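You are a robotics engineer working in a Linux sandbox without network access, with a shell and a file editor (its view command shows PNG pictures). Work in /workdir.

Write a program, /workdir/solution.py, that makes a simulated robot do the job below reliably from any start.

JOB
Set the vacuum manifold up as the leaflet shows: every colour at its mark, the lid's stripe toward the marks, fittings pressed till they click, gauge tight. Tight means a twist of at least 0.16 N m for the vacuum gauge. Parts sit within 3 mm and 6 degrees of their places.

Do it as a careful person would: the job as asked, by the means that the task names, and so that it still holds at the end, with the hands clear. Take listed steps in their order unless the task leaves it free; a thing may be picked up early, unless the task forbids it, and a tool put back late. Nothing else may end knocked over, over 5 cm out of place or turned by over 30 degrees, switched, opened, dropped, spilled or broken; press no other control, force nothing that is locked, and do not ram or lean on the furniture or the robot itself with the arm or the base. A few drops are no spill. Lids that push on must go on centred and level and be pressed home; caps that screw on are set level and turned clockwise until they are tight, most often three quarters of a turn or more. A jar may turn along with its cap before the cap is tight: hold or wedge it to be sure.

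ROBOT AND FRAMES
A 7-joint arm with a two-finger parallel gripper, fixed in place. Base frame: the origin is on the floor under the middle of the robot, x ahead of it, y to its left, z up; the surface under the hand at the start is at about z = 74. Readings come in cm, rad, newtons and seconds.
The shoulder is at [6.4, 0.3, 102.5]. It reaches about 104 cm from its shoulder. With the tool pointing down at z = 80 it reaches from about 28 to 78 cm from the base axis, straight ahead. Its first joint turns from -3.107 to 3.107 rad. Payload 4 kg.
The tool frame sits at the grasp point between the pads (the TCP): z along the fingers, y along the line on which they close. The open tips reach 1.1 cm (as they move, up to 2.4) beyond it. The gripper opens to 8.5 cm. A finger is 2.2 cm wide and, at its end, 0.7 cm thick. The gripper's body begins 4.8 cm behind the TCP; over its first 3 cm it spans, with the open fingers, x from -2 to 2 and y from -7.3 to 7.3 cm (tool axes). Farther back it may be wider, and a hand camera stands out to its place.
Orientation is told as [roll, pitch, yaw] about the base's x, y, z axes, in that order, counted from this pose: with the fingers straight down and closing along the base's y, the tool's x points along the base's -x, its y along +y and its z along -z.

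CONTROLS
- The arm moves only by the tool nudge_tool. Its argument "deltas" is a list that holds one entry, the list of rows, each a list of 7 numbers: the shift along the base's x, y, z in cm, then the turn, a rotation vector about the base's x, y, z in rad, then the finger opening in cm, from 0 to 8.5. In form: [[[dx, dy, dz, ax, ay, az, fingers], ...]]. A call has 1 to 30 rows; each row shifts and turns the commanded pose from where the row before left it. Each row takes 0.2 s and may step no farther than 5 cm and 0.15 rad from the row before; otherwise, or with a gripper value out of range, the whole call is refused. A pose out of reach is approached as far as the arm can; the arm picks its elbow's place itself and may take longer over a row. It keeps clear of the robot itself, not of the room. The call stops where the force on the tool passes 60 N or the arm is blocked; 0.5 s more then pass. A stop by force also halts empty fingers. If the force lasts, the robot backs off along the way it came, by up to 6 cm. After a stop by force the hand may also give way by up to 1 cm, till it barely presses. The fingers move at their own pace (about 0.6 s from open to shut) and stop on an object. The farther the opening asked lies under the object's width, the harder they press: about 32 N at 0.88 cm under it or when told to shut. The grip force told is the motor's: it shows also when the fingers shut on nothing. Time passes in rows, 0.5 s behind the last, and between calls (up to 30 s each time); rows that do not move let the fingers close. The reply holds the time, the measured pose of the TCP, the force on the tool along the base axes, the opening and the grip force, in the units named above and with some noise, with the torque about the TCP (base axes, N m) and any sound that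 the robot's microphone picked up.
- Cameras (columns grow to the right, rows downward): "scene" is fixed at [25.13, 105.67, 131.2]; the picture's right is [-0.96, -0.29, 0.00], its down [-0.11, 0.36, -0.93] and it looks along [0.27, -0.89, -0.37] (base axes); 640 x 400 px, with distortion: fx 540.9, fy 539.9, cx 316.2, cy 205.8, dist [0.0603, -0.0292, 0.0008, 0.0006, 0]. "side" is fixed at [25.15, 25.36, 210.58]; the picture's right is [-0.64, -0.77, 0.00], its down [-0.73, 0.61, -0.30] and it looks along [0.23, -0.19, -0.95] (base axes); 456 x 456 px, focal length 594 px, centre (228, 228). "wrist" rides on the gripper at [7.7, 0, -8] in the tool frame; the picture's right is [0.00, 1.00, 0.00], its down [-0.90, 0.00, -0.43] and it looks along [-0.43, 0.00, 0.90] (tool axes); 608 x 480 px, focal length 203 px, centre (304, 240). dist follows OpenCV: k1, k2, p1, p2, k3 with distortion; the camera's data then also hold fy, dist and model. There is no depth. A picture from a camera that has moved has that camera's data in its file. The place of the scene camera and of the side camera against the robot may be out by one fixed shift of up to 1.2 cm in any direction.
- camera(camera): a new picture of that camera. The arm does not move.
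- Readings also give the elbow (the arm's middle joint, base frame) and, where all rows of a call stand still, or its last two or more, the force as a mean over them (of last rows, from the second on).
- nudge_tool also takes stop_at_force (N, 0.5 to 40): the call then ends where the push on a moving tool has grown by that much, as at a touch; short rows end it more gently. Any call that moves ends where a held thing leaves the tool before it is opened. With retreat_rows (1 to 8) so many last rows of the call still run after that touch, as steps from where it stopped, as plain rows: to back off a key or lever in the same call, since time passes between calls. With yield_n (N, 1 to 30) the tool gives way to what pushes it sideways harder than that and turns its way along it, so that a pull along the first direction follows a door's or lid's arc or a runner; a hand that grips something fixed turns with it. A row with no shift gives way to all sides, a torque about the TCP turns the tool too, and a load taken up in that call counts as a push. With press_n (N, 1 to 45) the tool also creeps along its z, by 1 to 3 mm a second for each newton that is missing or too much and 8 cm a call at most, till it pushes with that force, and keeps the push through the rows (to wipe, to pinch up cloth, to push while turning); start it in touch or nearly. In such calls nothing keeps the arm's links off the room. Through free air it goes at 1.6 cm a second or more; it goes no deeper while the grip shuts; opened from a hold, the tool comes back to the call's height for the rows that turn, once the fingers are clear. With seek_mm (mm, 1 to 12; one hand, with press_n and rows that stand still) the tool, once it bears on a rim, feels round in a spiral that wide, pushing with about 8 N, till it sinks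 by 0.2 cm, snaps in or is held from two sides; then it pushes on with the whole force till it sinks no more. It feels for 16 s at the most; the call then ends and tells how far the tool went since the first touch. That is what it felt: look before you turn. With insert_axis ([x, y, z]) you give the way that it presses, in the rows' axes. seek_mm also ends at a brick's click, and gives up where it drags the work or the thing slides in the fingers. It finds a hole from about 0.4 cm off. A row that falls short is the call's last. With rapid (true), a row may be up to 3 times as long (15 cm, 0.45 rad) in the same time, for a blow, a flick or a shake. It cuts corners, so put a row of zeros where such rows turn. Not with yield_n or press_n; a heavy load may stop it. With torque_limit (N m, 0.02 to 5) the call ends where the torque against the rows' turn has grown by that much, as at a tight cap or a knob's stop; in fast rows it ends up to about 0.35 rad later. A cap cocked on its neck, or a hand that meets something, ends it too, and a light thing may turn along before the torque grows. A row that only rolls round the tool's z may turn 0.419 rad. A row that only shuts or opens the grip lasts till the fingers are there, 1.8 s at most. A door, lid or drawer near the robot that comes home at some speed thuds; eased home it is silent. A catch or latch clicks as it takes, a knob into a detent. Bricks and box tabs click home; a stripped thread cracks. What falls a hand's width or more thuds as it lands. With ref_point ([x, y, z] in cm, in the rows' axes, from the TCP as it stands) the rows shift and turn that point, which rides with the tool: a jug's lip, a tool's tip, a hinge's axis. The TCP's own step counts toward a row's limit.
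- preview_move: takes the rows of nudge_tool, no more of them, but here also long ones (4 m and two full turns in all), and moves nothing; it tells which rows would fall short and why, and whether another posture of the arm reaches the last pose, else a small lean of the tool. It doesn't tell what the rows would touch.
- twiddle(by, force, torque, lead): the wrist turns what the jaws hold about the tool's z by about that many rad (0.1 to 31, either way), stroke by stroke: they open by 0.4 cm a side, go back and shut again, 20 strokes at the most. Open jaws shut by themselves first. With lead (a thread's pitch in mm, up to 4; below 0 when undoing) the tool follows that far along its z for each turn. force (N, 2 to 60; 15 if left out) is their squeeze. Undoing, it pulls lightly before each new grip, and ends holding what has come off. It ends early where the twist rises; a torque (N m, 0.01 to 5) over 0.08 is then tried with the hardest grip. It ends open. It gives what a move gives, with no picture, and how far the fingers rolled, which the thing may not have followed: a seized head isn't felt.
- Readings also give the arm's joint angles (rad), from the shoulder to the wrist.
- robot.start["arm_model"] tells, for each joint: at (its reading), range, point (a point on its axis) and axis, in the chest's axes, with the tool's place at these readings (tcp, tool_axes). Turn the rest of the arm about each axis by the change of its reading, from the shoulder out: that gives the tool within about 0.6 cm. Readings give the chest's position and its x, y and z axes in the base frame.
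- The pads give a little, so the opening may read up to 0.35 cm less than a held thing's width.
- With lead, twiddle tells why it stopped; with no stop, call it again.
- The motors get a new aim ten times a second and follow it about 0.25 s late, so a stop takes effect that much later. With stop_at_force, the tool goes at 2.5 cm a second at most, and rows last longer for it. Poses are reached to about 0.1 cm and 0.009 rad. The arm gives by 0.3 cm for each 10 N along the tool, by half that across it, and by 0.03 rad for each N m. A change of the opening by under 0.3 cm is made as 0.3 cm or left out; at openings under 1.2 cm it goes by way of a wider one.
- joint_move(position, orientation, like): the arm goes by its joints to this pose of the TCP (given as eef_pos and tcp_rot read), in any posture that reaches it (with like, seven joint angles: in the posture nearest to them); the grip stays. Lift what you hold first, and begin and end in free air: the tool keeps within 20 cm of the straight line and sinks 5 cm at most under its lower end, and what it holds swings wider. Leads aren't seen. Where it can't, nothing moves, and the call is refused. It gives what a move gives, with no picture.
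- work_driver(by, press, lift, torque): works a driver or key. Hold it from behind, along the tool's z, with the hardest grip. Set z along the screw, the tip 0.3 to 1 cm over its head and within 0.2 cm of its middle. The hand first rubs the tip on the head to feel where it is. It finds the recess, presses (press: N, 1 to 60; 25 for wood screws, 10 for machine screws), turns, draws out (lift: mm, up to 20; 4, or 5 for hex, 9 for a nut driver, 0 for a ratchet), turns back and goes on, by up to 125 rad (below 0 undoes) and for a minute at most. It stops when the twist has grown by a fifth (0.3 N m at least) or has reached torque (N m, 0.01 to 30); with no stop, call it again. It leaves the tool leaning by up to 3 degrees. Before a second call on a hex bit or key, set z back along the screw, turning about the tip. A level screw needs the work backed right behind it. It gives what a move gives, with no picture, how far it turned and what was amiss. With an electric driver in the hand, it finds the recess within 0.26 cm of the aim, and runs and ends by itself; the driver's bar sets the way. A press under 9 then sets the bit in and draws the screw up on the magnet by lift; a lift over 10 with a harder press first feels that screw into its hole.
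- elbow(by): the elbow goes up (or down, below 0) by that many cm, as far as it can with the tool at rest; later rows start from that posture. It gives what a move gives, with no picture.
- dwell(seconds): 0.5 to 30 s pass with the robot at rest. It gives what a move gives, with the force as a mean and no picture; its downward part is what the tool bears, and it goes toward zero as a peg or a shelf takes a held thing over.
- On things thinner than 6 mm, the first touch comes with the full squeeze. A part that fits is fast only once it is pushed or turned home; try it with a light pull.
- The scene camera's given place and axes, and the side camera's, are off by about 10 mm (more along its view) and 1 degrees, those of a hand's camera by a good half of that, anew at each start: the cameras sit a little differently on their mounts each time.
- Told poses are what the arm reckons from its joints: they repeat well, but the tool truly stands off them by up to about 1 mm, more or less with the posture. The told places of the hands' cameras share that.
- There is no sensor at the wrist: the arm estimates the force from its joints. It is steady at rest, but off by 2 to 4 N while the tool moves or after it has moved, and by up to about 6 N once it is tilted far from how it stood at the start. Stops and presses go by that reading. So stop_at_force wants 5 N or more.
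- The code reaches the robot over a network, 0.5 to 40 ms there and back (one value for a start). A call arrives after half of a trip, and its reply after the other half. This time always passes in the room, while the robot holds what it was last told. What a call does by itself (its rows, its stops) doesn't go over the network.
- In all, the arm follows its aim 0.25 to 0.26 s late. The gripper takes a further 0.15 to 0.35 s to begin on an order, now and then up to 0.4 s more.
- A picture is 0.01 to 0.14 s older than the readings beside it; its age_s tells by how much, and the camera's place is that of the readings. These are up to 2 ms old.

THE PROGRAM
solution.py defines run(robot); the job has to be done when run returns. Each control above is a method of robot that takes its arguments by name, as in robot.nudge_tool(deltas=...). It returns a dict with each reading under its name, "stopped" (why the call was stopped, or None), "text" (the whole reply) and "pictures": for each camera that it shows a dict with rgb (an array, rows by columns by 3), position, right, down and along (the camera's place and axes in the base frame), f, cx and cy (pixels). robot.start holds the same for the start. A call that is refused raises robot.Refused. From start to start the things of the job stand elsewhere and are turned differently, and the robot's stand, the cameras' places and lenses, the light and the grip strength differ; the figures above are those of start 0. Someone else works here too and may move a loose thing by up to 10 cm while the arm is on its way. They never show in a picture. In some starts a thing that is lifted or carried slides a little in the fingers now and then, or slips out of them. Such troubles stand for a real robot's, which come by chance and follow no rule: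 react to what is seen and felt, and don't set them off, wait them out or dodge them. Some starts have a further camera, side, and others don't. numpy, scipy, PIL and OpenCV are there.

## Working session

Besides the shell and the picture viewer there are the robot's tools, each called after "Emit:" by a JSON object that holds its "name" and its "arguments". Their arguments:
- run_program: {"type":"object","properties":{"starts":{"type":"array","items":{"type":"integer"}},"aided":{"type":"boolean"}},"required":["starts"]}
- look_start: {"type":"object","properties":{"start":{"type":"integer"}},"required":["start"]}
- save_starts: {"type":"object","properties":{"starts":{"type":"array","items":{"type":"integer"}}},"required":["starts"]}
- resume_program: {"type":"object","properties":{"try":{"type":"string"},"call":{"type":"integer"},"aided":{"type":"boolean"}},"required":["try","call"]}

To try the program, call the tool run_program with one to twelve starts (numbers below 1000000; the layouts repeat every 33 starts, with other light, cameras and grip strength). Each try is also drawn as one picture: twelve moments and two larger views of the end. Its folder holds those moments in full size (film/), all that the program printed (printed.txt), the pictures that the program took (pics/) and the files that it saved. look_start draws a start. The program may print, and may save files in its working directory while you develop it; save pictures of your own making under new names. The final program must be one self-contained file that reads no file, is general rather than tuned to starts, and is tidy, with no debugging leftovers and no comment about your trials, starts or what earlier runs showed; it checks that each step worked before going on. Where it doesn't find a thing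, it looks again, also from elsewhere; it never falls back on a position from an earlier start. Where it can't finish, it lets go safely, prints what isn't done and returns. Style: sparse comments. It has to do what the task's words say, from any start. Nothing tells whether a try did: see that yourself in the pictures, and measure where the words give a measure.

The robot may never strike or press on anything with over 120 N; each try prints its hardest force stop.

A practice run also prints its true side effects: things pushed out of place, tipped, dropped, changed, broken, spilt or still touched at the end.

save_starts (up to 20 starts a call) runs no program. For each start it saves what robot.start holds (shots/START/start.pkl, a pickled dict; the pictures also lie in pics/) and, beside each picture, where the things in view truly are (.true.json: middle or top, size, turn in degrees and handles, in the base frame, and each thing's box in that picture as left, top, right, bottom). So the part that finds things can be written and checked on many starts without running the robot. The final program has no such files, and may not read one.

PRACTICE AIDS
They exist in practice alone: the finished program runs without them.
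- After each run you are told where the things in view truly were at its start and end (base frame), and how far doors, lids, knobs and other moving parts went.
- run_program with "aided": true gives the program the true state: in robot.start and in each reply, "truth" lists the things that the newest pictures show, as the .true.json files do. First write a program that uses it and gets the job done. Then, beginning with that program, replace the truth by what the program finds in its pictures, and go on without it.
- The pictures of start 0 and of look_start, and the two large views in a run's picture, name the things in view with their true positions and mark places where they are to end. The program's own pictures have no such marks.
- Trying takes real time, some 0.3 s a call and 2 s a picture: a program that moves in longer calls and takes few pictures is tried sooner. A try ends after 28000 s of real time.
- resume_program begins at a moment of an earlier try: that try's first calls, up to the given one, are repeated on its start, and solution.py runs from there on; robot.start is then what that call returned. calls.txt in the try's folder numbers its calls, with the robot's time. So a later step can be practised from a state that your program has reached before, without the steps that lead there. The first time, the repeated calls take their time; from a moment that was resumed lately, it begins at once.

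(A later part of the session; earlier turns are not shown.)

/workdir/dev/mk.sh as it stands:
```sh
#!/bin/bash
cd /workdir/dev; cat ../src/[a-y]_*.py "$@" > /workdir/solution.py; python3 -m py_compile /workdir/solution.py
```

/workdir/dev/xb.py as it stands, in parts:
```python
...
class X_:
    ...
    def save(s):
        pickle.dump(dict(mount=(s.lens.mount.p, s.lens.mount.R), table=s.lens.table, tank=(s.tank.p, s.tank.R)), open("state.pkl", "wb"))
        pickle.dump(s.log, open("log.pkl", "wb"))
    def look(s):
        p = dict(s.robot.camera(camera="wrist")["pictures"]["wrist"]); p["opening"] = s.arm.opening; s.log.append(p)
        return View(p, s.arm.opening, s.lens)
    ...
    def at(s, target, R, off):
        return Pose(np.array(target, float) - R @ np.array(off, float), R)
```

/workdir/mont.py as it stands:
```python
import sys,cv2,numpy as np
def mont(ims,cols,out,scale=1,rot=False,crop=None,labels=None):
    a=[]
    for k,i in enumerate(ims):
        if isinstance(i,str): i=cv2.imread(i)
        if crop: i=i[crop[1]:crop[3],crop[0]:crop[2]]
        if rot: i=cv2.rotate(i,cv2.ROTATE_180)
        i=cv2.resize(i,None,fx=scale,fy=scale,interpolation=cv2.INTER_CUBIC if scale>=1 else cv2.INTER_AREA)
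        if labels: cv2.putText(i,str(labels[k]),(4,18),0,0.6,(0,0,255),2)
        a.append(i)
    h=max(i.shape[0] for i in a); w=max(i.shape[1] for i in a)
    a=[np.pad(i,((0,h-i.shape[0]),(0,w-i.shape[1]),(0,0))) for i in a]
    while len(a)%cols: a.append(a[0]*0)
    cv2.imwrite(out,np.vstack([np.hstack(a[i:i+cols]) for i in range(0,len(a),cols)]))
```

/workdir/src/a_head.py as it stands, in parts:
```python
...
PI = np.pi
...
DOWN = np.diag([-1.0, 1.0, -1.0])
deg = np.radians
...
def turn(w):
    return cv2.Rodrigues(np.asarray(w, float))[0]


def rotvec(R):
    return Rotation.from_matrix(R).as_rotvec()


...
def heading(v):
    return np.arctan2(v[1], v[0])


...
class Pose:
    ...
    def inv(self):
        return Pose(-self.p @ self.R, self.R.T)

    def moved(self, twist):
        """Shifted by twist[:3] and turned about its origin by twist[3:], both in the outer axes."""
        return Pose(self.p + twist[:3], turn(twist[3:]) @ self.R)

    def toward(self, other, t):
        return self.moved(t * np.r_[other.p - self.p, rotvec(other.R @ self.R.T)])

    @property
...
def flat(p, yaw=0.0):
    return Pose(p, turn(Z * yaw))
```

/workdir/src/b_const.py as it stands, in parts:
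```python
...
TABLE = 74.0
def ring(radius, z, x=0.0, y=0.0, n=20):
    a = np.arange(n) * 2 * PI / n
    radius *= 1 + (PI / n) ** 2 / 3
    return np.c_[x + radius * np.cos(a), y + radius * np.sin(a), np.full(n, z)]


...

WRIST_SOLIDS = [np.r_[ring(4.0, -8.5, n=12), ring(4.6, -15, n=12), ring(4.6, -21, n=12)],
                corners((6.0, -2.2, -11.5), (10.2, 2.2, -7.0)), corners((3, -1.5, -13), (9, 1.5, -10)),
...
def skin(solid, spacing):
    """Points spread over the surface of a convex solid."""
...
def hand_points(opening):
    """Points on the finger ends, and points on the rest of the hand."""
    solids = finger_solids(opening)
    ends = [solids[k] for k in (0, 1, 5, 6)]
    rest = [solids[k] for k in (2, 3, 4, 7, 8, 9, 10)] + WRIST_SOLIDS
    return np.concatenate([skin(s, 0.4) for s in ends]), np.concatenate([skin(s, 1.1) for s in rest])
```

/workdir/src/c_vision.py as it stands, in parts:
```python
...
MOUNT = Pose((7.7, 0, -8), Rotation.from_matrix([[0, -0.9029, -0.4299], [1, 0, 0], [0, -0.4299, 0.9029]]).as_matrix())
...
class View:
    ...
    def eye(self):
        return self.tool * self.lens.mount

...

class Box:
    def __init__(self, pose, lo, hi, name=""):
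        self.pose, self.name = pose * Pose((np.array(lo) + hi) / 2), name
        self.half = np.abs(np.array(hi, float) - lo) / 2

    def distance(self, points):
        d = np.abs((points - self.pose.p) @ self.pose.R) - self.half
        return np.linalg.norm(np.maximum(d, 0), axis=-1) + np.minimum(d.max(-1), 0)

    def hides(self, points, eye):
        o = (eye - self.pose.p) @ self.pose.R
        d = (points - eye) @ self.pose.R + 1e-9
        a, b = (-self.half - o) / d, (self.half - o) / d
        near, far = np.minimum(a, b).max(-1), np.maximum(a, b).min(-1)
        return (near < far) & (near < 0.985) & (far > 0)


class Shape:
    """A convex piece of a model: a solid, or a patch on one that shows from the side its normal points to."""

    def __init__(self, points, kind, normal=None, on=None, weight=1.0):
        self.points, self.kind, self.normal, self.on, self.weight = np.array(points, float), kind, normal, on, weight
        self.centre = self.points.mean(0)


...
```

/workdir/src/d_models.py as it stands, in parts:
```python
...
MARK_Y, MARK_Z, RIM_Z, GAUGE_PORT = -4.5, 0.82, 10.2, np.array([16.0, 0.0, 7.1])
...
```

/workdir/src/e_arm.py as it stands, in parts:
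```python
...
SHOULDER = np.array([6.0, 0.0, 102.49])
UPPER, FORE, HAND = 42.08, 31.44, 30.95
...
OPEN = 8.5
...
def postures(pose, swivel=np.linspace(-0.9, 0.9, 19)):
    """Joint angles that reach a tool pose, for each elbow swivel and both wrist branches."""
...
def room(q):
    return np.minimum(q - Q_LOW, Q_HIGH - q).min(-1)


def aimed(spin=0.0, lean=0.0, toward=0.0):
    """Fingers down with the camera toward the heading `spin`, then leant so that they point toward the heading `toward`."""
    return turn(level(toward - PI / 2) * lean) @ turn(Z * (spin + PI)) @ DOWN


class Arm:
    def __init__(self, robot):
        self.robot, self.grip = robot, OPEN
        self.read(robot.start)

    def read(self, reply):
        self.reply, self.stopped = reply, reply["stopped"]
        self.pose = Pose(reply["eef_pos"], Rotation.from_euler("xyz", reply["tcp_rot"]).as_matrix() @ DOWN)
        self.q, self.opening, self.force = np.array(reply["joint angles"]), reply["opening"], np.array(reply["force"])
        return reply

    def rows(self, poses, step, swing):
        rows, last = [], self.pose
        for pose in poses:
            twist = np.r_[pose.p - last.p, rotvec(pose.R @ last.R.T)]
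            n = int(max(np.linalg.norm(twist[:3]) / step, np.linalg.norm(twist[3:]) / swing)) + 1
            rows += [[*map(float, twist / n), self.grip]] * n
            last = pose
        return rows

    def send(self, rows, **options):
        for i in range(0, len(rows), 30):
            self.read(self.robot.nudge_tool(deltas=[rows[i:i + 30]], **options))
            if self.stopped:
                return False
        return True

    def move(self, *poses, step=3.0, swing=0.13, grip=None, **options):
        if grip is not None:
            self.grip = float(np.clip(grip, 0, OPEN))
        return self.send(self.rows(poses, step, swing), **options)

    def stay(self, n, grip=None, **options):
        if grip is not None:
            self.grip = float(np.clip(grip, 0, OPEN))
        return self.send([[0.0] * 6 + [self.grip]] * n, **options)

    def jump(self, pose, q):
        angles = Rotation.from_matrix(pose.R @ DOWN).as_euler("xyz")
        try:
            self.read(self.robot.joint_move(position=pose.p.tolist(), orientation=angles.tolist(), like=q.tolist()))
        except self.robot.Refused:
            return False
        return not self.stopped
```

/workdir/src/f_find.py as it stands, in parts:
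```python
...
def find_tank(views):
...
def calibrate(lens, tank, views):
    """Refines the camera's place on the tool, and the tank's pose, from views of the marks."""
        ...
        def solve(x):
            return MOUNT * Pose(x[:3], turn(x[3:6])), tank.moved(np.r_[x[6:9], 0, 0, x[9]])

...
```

View /workdir/v/a.png

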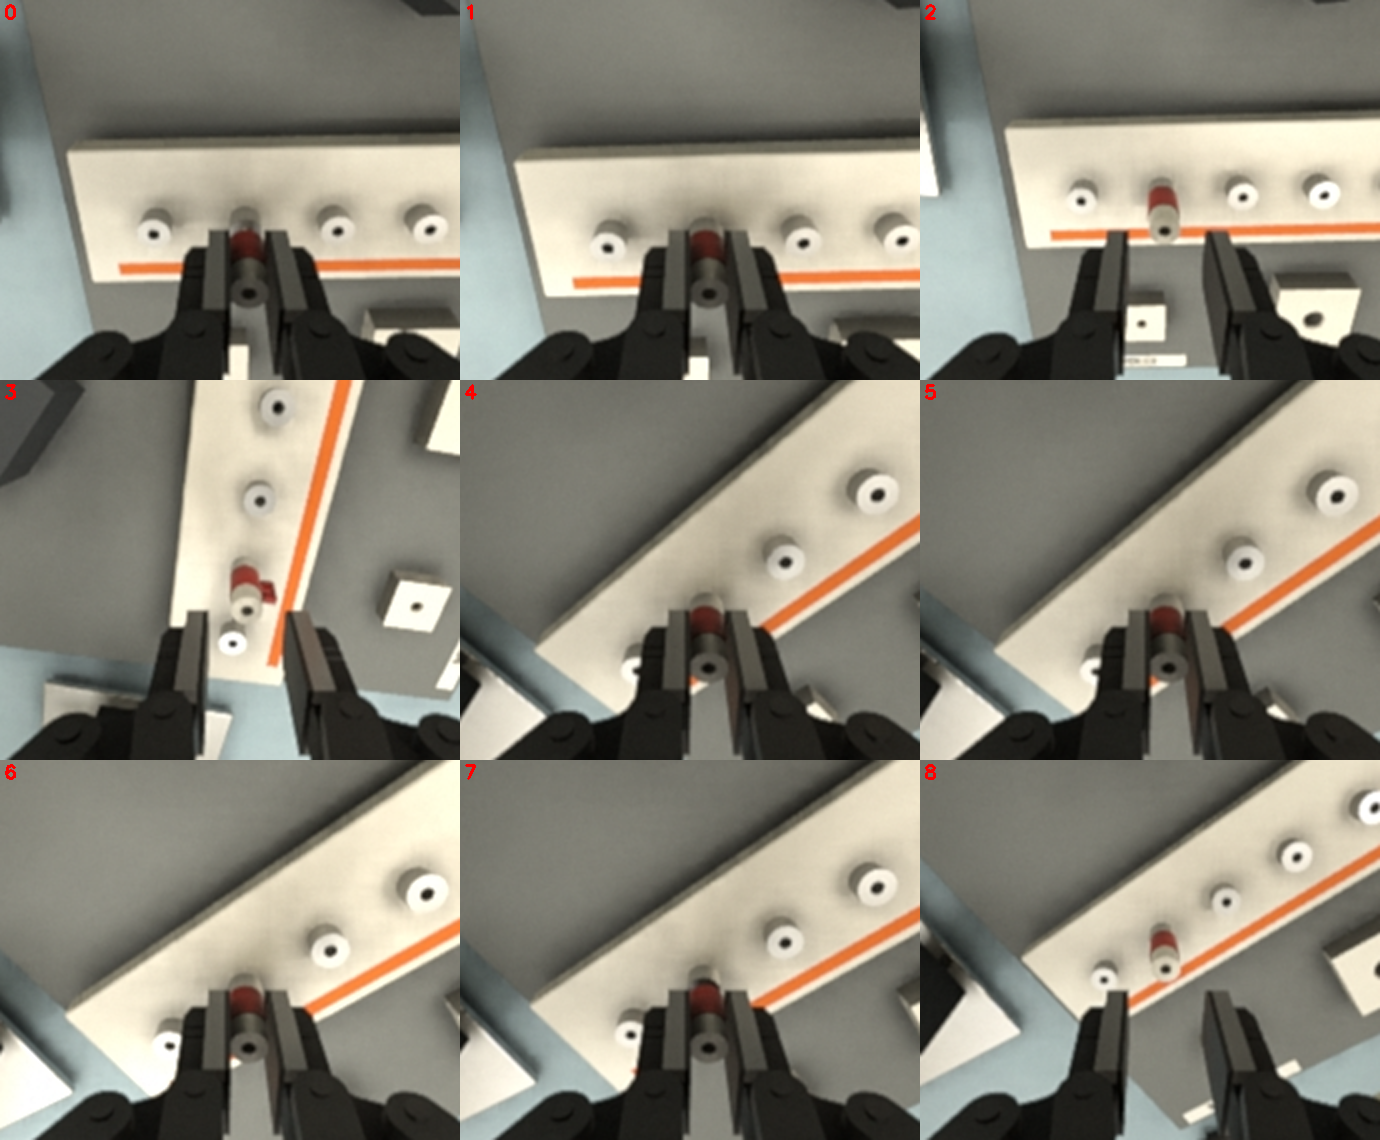

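```bash
cd /workdir/dev; cat > t.py <<'EOF'
from lib import *
import re,time
AX=np.array([Z,Y,-Z,Y,-Z,Y,-Z]); LK=[0,0,UPPER,0,FORE,0,HAND]
def forward(q):
    R,p=np.eye(3),SHOULDER; A=[];P=[]
    for ax,l,a in zip(AX,LK,q):
        A.append(R@ax);P.append(p); R=R@turn(ax*a); p=p+l*R[:,2]
    A=np.array(A);P=np.array(P)
    return Pose(p,R*[-1,-1,1]),np.r_[np.cross(A,p-P).T,A.T]
for run in ('007','008','009'):
    rows=[l for l in open(glob.glob(f'/workdir/runs/{run}*/printed.txt')[0]) if re.match('go|jump',l)]
    qs=[np.array(re.findall(r'\[([^\]]*)\]',l)[-1].split(),float) for l in rows]
    for q0,q1 in zip(qs,qs[1:]):
        if np.abs(q1-q0).max()<0.4: continue
        P0,P1=forward(q0)[0],forward(q1)[0]; out=[]
        for W in (np.ones(7),np.array([2,2,2,1,1,1,1.]),np.array([1,1,1,1,1,1,.5])):
            q=q0.copy()
            for t in list(np.linspace(0,1,30))+[1,1]:
                P,J=forward(q); G=P0.toward(P1,t); e=np.r_[G.p-P.p,rotvec(G.R@P.R.T)]
                q=q+np.linalg.pinv(J/np.sqrt(W))@e/np.sqrt(W)
            out.append(q[2])
        print(q0[[2,4,5,6]],q1[[2,4,5,6]],'real q3 %.2f'%q1[2],np.array(out))
EOF
python3 t.py
```

```text
[ 0.02 -0.01  0.96  0.01] [-0.34  0.28  1.28  2.  ] real q3 -0.34 [-0.345 -0.16  -0.129]
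[-0.34  0.28  1.28  2.  ] [-0.36 -0.15  1.44  1.54] real q3 -0.36 [-0.36  -0.314 -0.411]
[-0.36 -0.15  1.44  1.54] [ 0.1  -0.07  0.97  0.21] real q3 0.10 [ 0.117 -0.119 -0.067]
[ 0.1  -0.07  0.97  0.21] [ 0.64 -0.    1.14 -1.23] real q3 0.64 [0.643 0.37  0.432]
[ 0.64 -0.    1.14 -1.23] [ 0.63 -0.51  1.32 -1.78] real q3 0.63 [0.632 0.678 0.564]
[ 0.63 -0.51  1.32 -1.78] [-0.08 -0.06  0.13  0.25] real q3 -0.08 [-0.098 -0.032  0.003]
[-0.07 -0.06  0.45  0.22] [ 0.19 -0.16  1.23 -0.27] real q3 0.19 [0.172 0.114 0.101]
[ 0.19 -0.16  1.23 -0.27] [-0.12  0.11  1.28  1.07] real q3 -0.12 [-0.116  0.007  0.041]
[ 0.03 -0.02  1.1   0.78] [ 0.39 -0.32  1.14 -0.5 ] real q3 0.39 [0.368 0.234 0.2  ]
[ 0.39 -0.32  1.14 -0.5 ] [ 0.21 -0.19  1.13  0.16] real q3 0.21 [0.211 0.281 0.295]
[ 0.14 -0.13  1.31  0.07] [ 0.39 -0.33  1.6  -1.69] real q3 0.39 [0.47  0.356 0.312]
[-0.09  0.06  1.15 -0.04] [ 0.04 -0.03  0.87 -0.78] real q3 0.04 [ 0.036 -0.057 -0.061]
[ 0.04 -0.03  0.87 -0.78] [-0.38  0.3   0.91  0.6 ] real q3 -0.38 [-0.386 -0.218 -0.183]
[-0.38  0.3   0.91  0.6 ] [-0.08  0.08  0.89 -0.3 ] real q3 -0.08 [-0.089 -0.2   -0.222]
[-0.09  0.05  1.16 -0.27] [-0.05  0.03  1.14  0.16] real q3 -0.05 [-0.059  0.005 -0.004]
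[-0.05  0.03  1.14  0.16] [ 0.2  -0.18  1.3  -0.42] real q3 0.20 [0.19  0.154 0.121]
[ 0.2  -0.18  1.3  -0.42] [-0.    0.01  1.3   0.58] real q3 -0.00 [-0.005  0.073  0.101]
[-0.06  0.06  0.78 -0.28] [-0.04  0.02  1.14  0.17] real q3 -0.04 [-0.078 -0.001 -0.012]
[-0.04  0.02  1.14  0.17] [-0.03  0.04  1.33  0.55] real q3 -0.03 [-0.031  0.017  0.013]
[-0.03  0.03  1.38  0.55] [ 0.2  -0.19  1.37 -0.76] real q3 0.20 [0.203 0.123 0.088]
[ 0.2  -0.19  1.37 -0.76] [-0.03  0.03  1.37  0.55] real q3 -0.03 [-0.034  0.047  0.081]
[-0.03  0.03  1.32  0.55] [ 0.09 -0.09  1.3  -0.1 ] real q3 0.09 [0.091 0.051 0.032]
```

```bash
cd /workdir; python3 - <<'EOF'
s=open('src/b_const.py').read()
s=s.replace("np.r_[ring(4.0, -8.5, n=12), ring(4.6, -15, n=12), ring(4.6, -21, n=12)]","np.r_[ring(4.0, -8.5, n=12), ring(4.6, -15, n=12), ring(4.6, -35, n=12)]")
s=s.replace("np.concatenate([skin(s, 1.1) for s in rest])","np.concatenate([skin(s, 1.0 if s[:, 2].min() > -12 else 1.8) for s in rest])")
open('src/b_const.py','w').write(s)
s=open('src/c_vision.py').read()
i=s.index('class Box:'); j=s.index('class Shape:')
s=s[:i]+s[j:]
open('src/c_vision.py','w').write(s)
EOF
cat >> src/b_const.py <<'EOF'
class Box:
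    def __init__(self, pose, lo, hi):
        self.pose, self.half = pose * Pose(np.add(lo, hi) / 2), np.abs(np.subtract(hi, lo)) / 2
        reach = np.abs(self.pose.R) @ self.half
        self.lo, self.hi = self.pose.p - reach, self.pose.p + reach

    def outside(self, local):
        return np.abs(local) - self.half

    def distance(self, points):
        d = self.outside((points - self.pose.p) @ self.pose.R)
        return np.linalg.norm(np.maximum(d, 0), axis=-1) + np.minimum(d.max(-1), 0)

    def hides(self, points, eye):
        o = (eye - self.pose.p) @ self.pose.R
        d = (points - eye) @ self.pose.R + 1e-9
        a, b = (-self.half - o) / d, (self.half - o) / d
        near, far = np.minimum(a, b).max(-1), np.maximum(a, b).min(-1)
        return (near < far) & (near < 0.985) & (far > 0)


class Rod(Box):
    def __init__(self, pose, z0, z1, radius):
        super().__init__(pose, (-radius, -radius, z0), (radius, radius, z1))

    def outside(self, local):
        return np.stack([np.hypot(local[..., 0], local[..., 1]), np.abs(local[..., 2])], -1) - self.half[1:]


class Obstacles:
    def __init__(self, solids):
        self.solids = solids
        self.lo, self.hi = (np.reshape([getattr(s, end) for s in solids], (-1, 3)) for end in ("lo", "hi"))

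    def gap(self, points, cap=1.5):
        """How far the points keep from the table and the solids, up to the cap."""
        gap = min(cap, points[:, 2].min() - TABLE)
        for k in np.nonzero(((self.lo < points.max(0) + cap) & (self.hi > points.min(0) - cap)).all(1))[0]:
            near = points[points[:, 2] < self.hi[k, 2] + cap]
            near = near[((near > self.lo[k] - cap) & (near < self.hi[k] + cap)).all(1)]
            if len(near):
                gap = min(gap, self.solids[k].distance(near).min())
        return gap

    def hand_gap(self, pose, opening, cap=1.5):
        ends, rest = hand_points(round(opening, 1))
        return min(self.gap(pose(ends), cap), self.gap(pose(rest), cap + 0.25) - 0.25)


EOF
python3 - <<'EOF'
s=open('/workdir/src/e_arm.py').read()
i=s.index('def aimed(')
s=s[:i]+'''def forward(q):
    """The tool's pose and the Jacobian at these joint angles."""
    R, p, axes, points = np.eye(3), SHOULDER, [], []
    for axis, length, angle in zip((Z, Y, -Z, Y, -Z, Y, -Z), (0, 0, UPPER, 0, FORE, 0, HAND), q):
        axes.append(R @ axis), points.append(p)
        R = R @ turn(axis * angle)
        p = p + length * R[:, 2]
    return Pose(p, R * [-1, -1, 1]), np.r_[np.cross(axes, p - np.array(points)).T / 30, np.transpose(axes)]


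def sample(poses, step=2.5, swing=0.13):
    out = []
    for a, b in zip(poses, poses[1:]):
        twist = a.twist_to(b)
        n = int(max(np.linalg.norm(twist[:3]) / step, np.linalg.norm(twist[3:]) / swing)) + 1
        out += [a.moved(twist * (k + 1) / n) for k in range(n)]
    return out


def track(q, poses):
    """The joint angles that the arm ends with after following the poses, or None if it cannot follow them."""
    least = min(0.06, room(q) - 0.02)
    for goal in sample([forward(q)[0], *poses]) + [poses[-1]]:
        pose, J = forward(q)
        step = J.T @ np.linalg.solve(J @ J.T + 1e-6 * np.eye(6), pose.twist_to(goal) / (30, 30, 30, 1, 1, 1))
        q = q + step
        if room(q) < least or q[3] < 0.2 or np.abs(step).max() > 0.45:
            return None
    return q


'''+s[i:]
i=s.index('class Arm:')
s=s[:i]+'''class Arm:
    """The robot's moves. `pose` is the measured pose of the tool and `aim` the commanded one."""

    def __init__(self, robot):
        self.robot, self.grip = robot, OPEN
        self.read(robot.start)

    def read(self, reply, aim=None):
        self.reply, self.stopped = reply, reply["stopped"]
        self.pose = Pose(reply["eef_pos"], Rotation.from_euler("xyz", reply["tcp_rot"]).as_matrix() @ DOWN)
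        self.q, self.opening, self.force = np.array(reply["joint angles"]), reply["opening"], np.array(reply["force"])
        self.aim = self.pose if aim is None or self.stopped else aim
        return not self.stopped

    def send(self, poses, **options):
        for i in range(0, len(poses), 30):
            part = poses[i:i + 30]
            rows = [[*map(float, a.twist_to(b)), self.grip] for a, b in zip([self.aim] + part, part)]
            if not self.read(self.robot.nudge_tool(deltas=[rows], **options), None if "press_n" in options else part[-1]):
                return False
        return True

    def move(self, *poses, step=4.0, swing=0.14, grip=None, **options):
        if grip is not None:
            self.grip = float(np.clip(grip, 0, OPEN))
        rows = []
        for a, b in zip((self.aim,) + poses, poses):
            rows += rows[-1:] + sample([a, b], step, swing)
        return self.send(rows, **options)

    def stay(self, rows=1, grip=None, **options):
        if grip is not None:
            self.grip = float(np.clip(grip, 0, OPEN))
        return self.send([self.aim] * rows, **options)

    def jump(self, pose, q):
        angles = Rotation.from_matrix(pose.R @ DOWN).as_euler("xyz")
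        try:
            return self.read(self.robot.joint_move(position=pose.p.tolist(), orientation=angles.tolist(), like=q.tolist()))
        except self.robot.Refused:
            return False


def routes(start, goal, obstacles, opening, load=None):
    """Ways from one pose to another that keep clear of the obstacles, the shortest first."""
    def gap(pose):
        hand = obstacles.hand_gap(pose, opening)
        return hand if load is None else min(hand, obstacles.gap(pose(load)))

    need = min(1.2, gap(start) - 0.1, gap(goal) - 0.1)
    w = rotvec(goal.R @ start.R.T)
    turns = [[start.R, goal.R]]
    if np.linalg.norm(w) > 0.8:
        spin = 2 * np.arctan2(w[2] * np.tan(np.linalg.norm(w) / 2), np.linalg.norm(w))
        spin -= 2 * PI * np.sign(spin)
        lean = rotvec(turn(-Z * spin) @ goal.R @ start.R.T)
        turns.append([turn(Z * spin * t) @ turn(lean * t) @ start.R for t in np.linspace(0, 1, 7)])
    for rotations in turns:
        found = 0
        for rise in (None, 0, 3, 6, 10, 15):
            ends = [start.p, goal.p] if rise is None else [np.r_[e.p[:2], max(start.p[2], goal.p[2]) + rise] for e in (start, goal)]
            way = [Pose(ends[0] + (ends[1] - ends[0]) * k / (len(rotations) - 1), R) for k, R in enumerate(rotations)]
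            way = [pose for pose in way if np.abs(start.twist_to(pose)).max() > 1e-6 and np.abs(goal.twist_to(pose)).max() > 1e-6] + [goal]
            if found < 2 and all(gap(pose) > need for pose in sample([start, *way], 2.0)):
                found += 1
                yield way


def plan(q, start, goal, obstacles, opening, load=None, then=()):
    """A clear way that the arm can follow, with the joint angles at its end."""
    for way in routes(start, goal, obstacles, opening, load):
        end = track(q, way)
        if end is not None and (not then or track(end, list(then)) is not None):
            return way, end
    return None, None


'''
open('/workdir/src/e_arm.py','w').write(s)
s=open('/workdir/src/a_head.py').read()
s=s.replace('''    def toward(self, other, t):
        return self.moved(t * np.r_[other.p - self.p, rotvec(other.R @ self.R.T)])
''','''    def twist_to(self, other):
        return np.r_[other.p - self.p, rotvec(other.R @ self.R.T)]
''')
open('/workdir/src/a_head.py','w').write(s)
EOF
cat >> src/d_models.py <<'EOF'
def tank_solids(pose):
    walls = [Box(pose, (-11.2, s * 2.45, 0), (11.2, s * 2.9, RIM_Z)) for s in (-1, 1)]
    walls += [Box(pose, (s * 10.75, -2.9, 0), (s * 11.2, 2.9, RIM_Z)) for s in (-1, 1)]
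    return walls + [Box(pose, (-12.5, -5.9, 0), (18.6, 5.2, MARK_Z)), Box(pose, (11.2, -2, 0), (18, 5, 5.9)), Box(pose, (15.1, -0.9, 0), (16.9, 0.9, 7.1))]


EOF
cd dev; cat > x4.py <<'EOF'
def run(robot):
    s = X_(robot); a = s.arm
    View(robot.start["pictures"]["wrist"], a.opening, s.lens)
    s.jump(Pose((52, 0, 102), aimed(0, 0.25, 0)))
    V = [s.look()]
    tank = find_tank(V); print("tank", tank.p, np.degrees(tank.yaw))
    M = tank((0, MARK_Y, MARK_Z)); row = tank.p[0]
    ob = Obstacles(tank_solids(tank) + [Box(Pose(), (20, tank.p[1] + 13, 74), (100, 70, 83.2)), Box(Pose(), (20, -70, 74), (100, tank.p[1] - 15, 83.5)), Box(Pose(), (20, -70, 74), (100, 70, 77)), Box(Pose(), (row + 13, -70, 74), (120, 70, 96))])
    def go(P):
        t = time.time(); way, q = plan(a.q, a.aim, P, ob, 8.5)
        if way is None: print("no way", P.p); return False
        a.move(*way); print("go", len(way), "plan %.2f" % (time.time() - t), "dq", np.abs(q - a.q).max().round(2), a.pose.p - P.p, a.stopped); return True
    def vantage(C, T):
        out = []
        rad = heading(C - SHOULDER)
        for lean in (0, 12, 24, 36, 48):
            for spin in (0, -30, 30):
                R = aimed(rad + deg(spin), deg(lean), rad); P = Pose(C - R @ MOUNT.p, R); l = (P * MOUNT).inv()(T); u = l[:2] / l[2]
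                if abs(u[0]) < 0.8 and -0.9 < u[1] < 0.05 and len(postures(P)[0]): out.append((lean / 50 + abs(spin) / 100 + abs(u[1] + 0.35), P))
        return any(go(P) for _, P in sorted(out, key=lambda o: o[0]))
    for spin, lean, toward, off in [(110, 5, 0, (7, 0, 14)), (60, 30, 90, (4, 0, 15)), (-60, 30, -90, (4, 0, 15)), (-120, 10, 0, (7, 0, 14))]:
        if go(s.at(M, aimed(deg(spin), deg(lean), deg(toward)), off)): V.append(s.look())
    for h in np.arange(4, 14):
        P = s.at(M, aimed(0, deg(5), 0), (8, 0, h))
        if ob.hand_gap(P, 8.5) > 1.4 and go(P): V.append(s.look()); break
    s.tank, n, mad = calibrate(s.lens, tank, V); print("cal", s.tank.p, np.degrees(s.tank.yaw), n, mad, s.lens.mount.p, rotvec(MOUNT.R.T @ s.lens.mount.R))
    y = tank.p[1]
    for C, T in [((row - 2, y + 16, 104), (row - 8, y + 22, 75)), ((row - 2, y + 38, 104), (row - 8, y + 32, 75))]:
        if vantage(np.array(C), np.array(T)): s.look()
    for dx, dy in ((-12, 33), (-12, 21), (0, 21), (0, 33)):
        if vantage(np.array((row + dx, y + dy, 94.5)), np.array((row + dx - 1, y + dy, 75))): s.look()
    for C, T in [((row, y - 24, 104), (row - 2, y - 30, 75)), ((row, y - 46, 104), (row - 2, y - 40, 75))]:
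        if vantage(np.array(C), np.array(T)): s.look()
    for dx, dy in ((-12, -40), (-12, -26)):
        if vantage(np.array((row + dx, y + dy, 94.5)), np.array((row + dx - 1, y + dy, 75))): s.look()
    s.save(); print("real", time.time() - s.t0)
EOF
./mk.sh xb.py x4.py; cat > t.py <<'EOF'
from lib import *
import time
tank=flat((68.9,-7.2,74),deg(-93)); ob=Obstacles(tank_solids(tank))
P=Pose((52,0,102),aimed(0,.25,0)); q=postures(P)[0][9]
for G in (Pose((60,-30,82),aimed(deg(100))),Pose((60,20,82),aimed(deg(-170))),Pose((75,-8,80),aimed(0,.2,0))):
    t=time.time(); way,e=plan(q,P,G,ob,8.5); print(way and [w.p for w in way],e,time.time()-t)
EOF
python3 t.py
```

```text
[array([ 60., -30.,  82.])] [-0.636  0.951 -0.285  1.114  0.258  1.11   2.095] 0.03273272514343262
[array([60., 20., 82.])] [ 0.632  0.904  0.545  1.316 -0.488  1.053 -2.984] 0.008155107498168945
[array([ 75.,  -8., 102.]), array([75., -8., 80.])] [-0.124  1.006  0.005  1.05  -0.038  0.887  0.148] 0.010723352432250977
```

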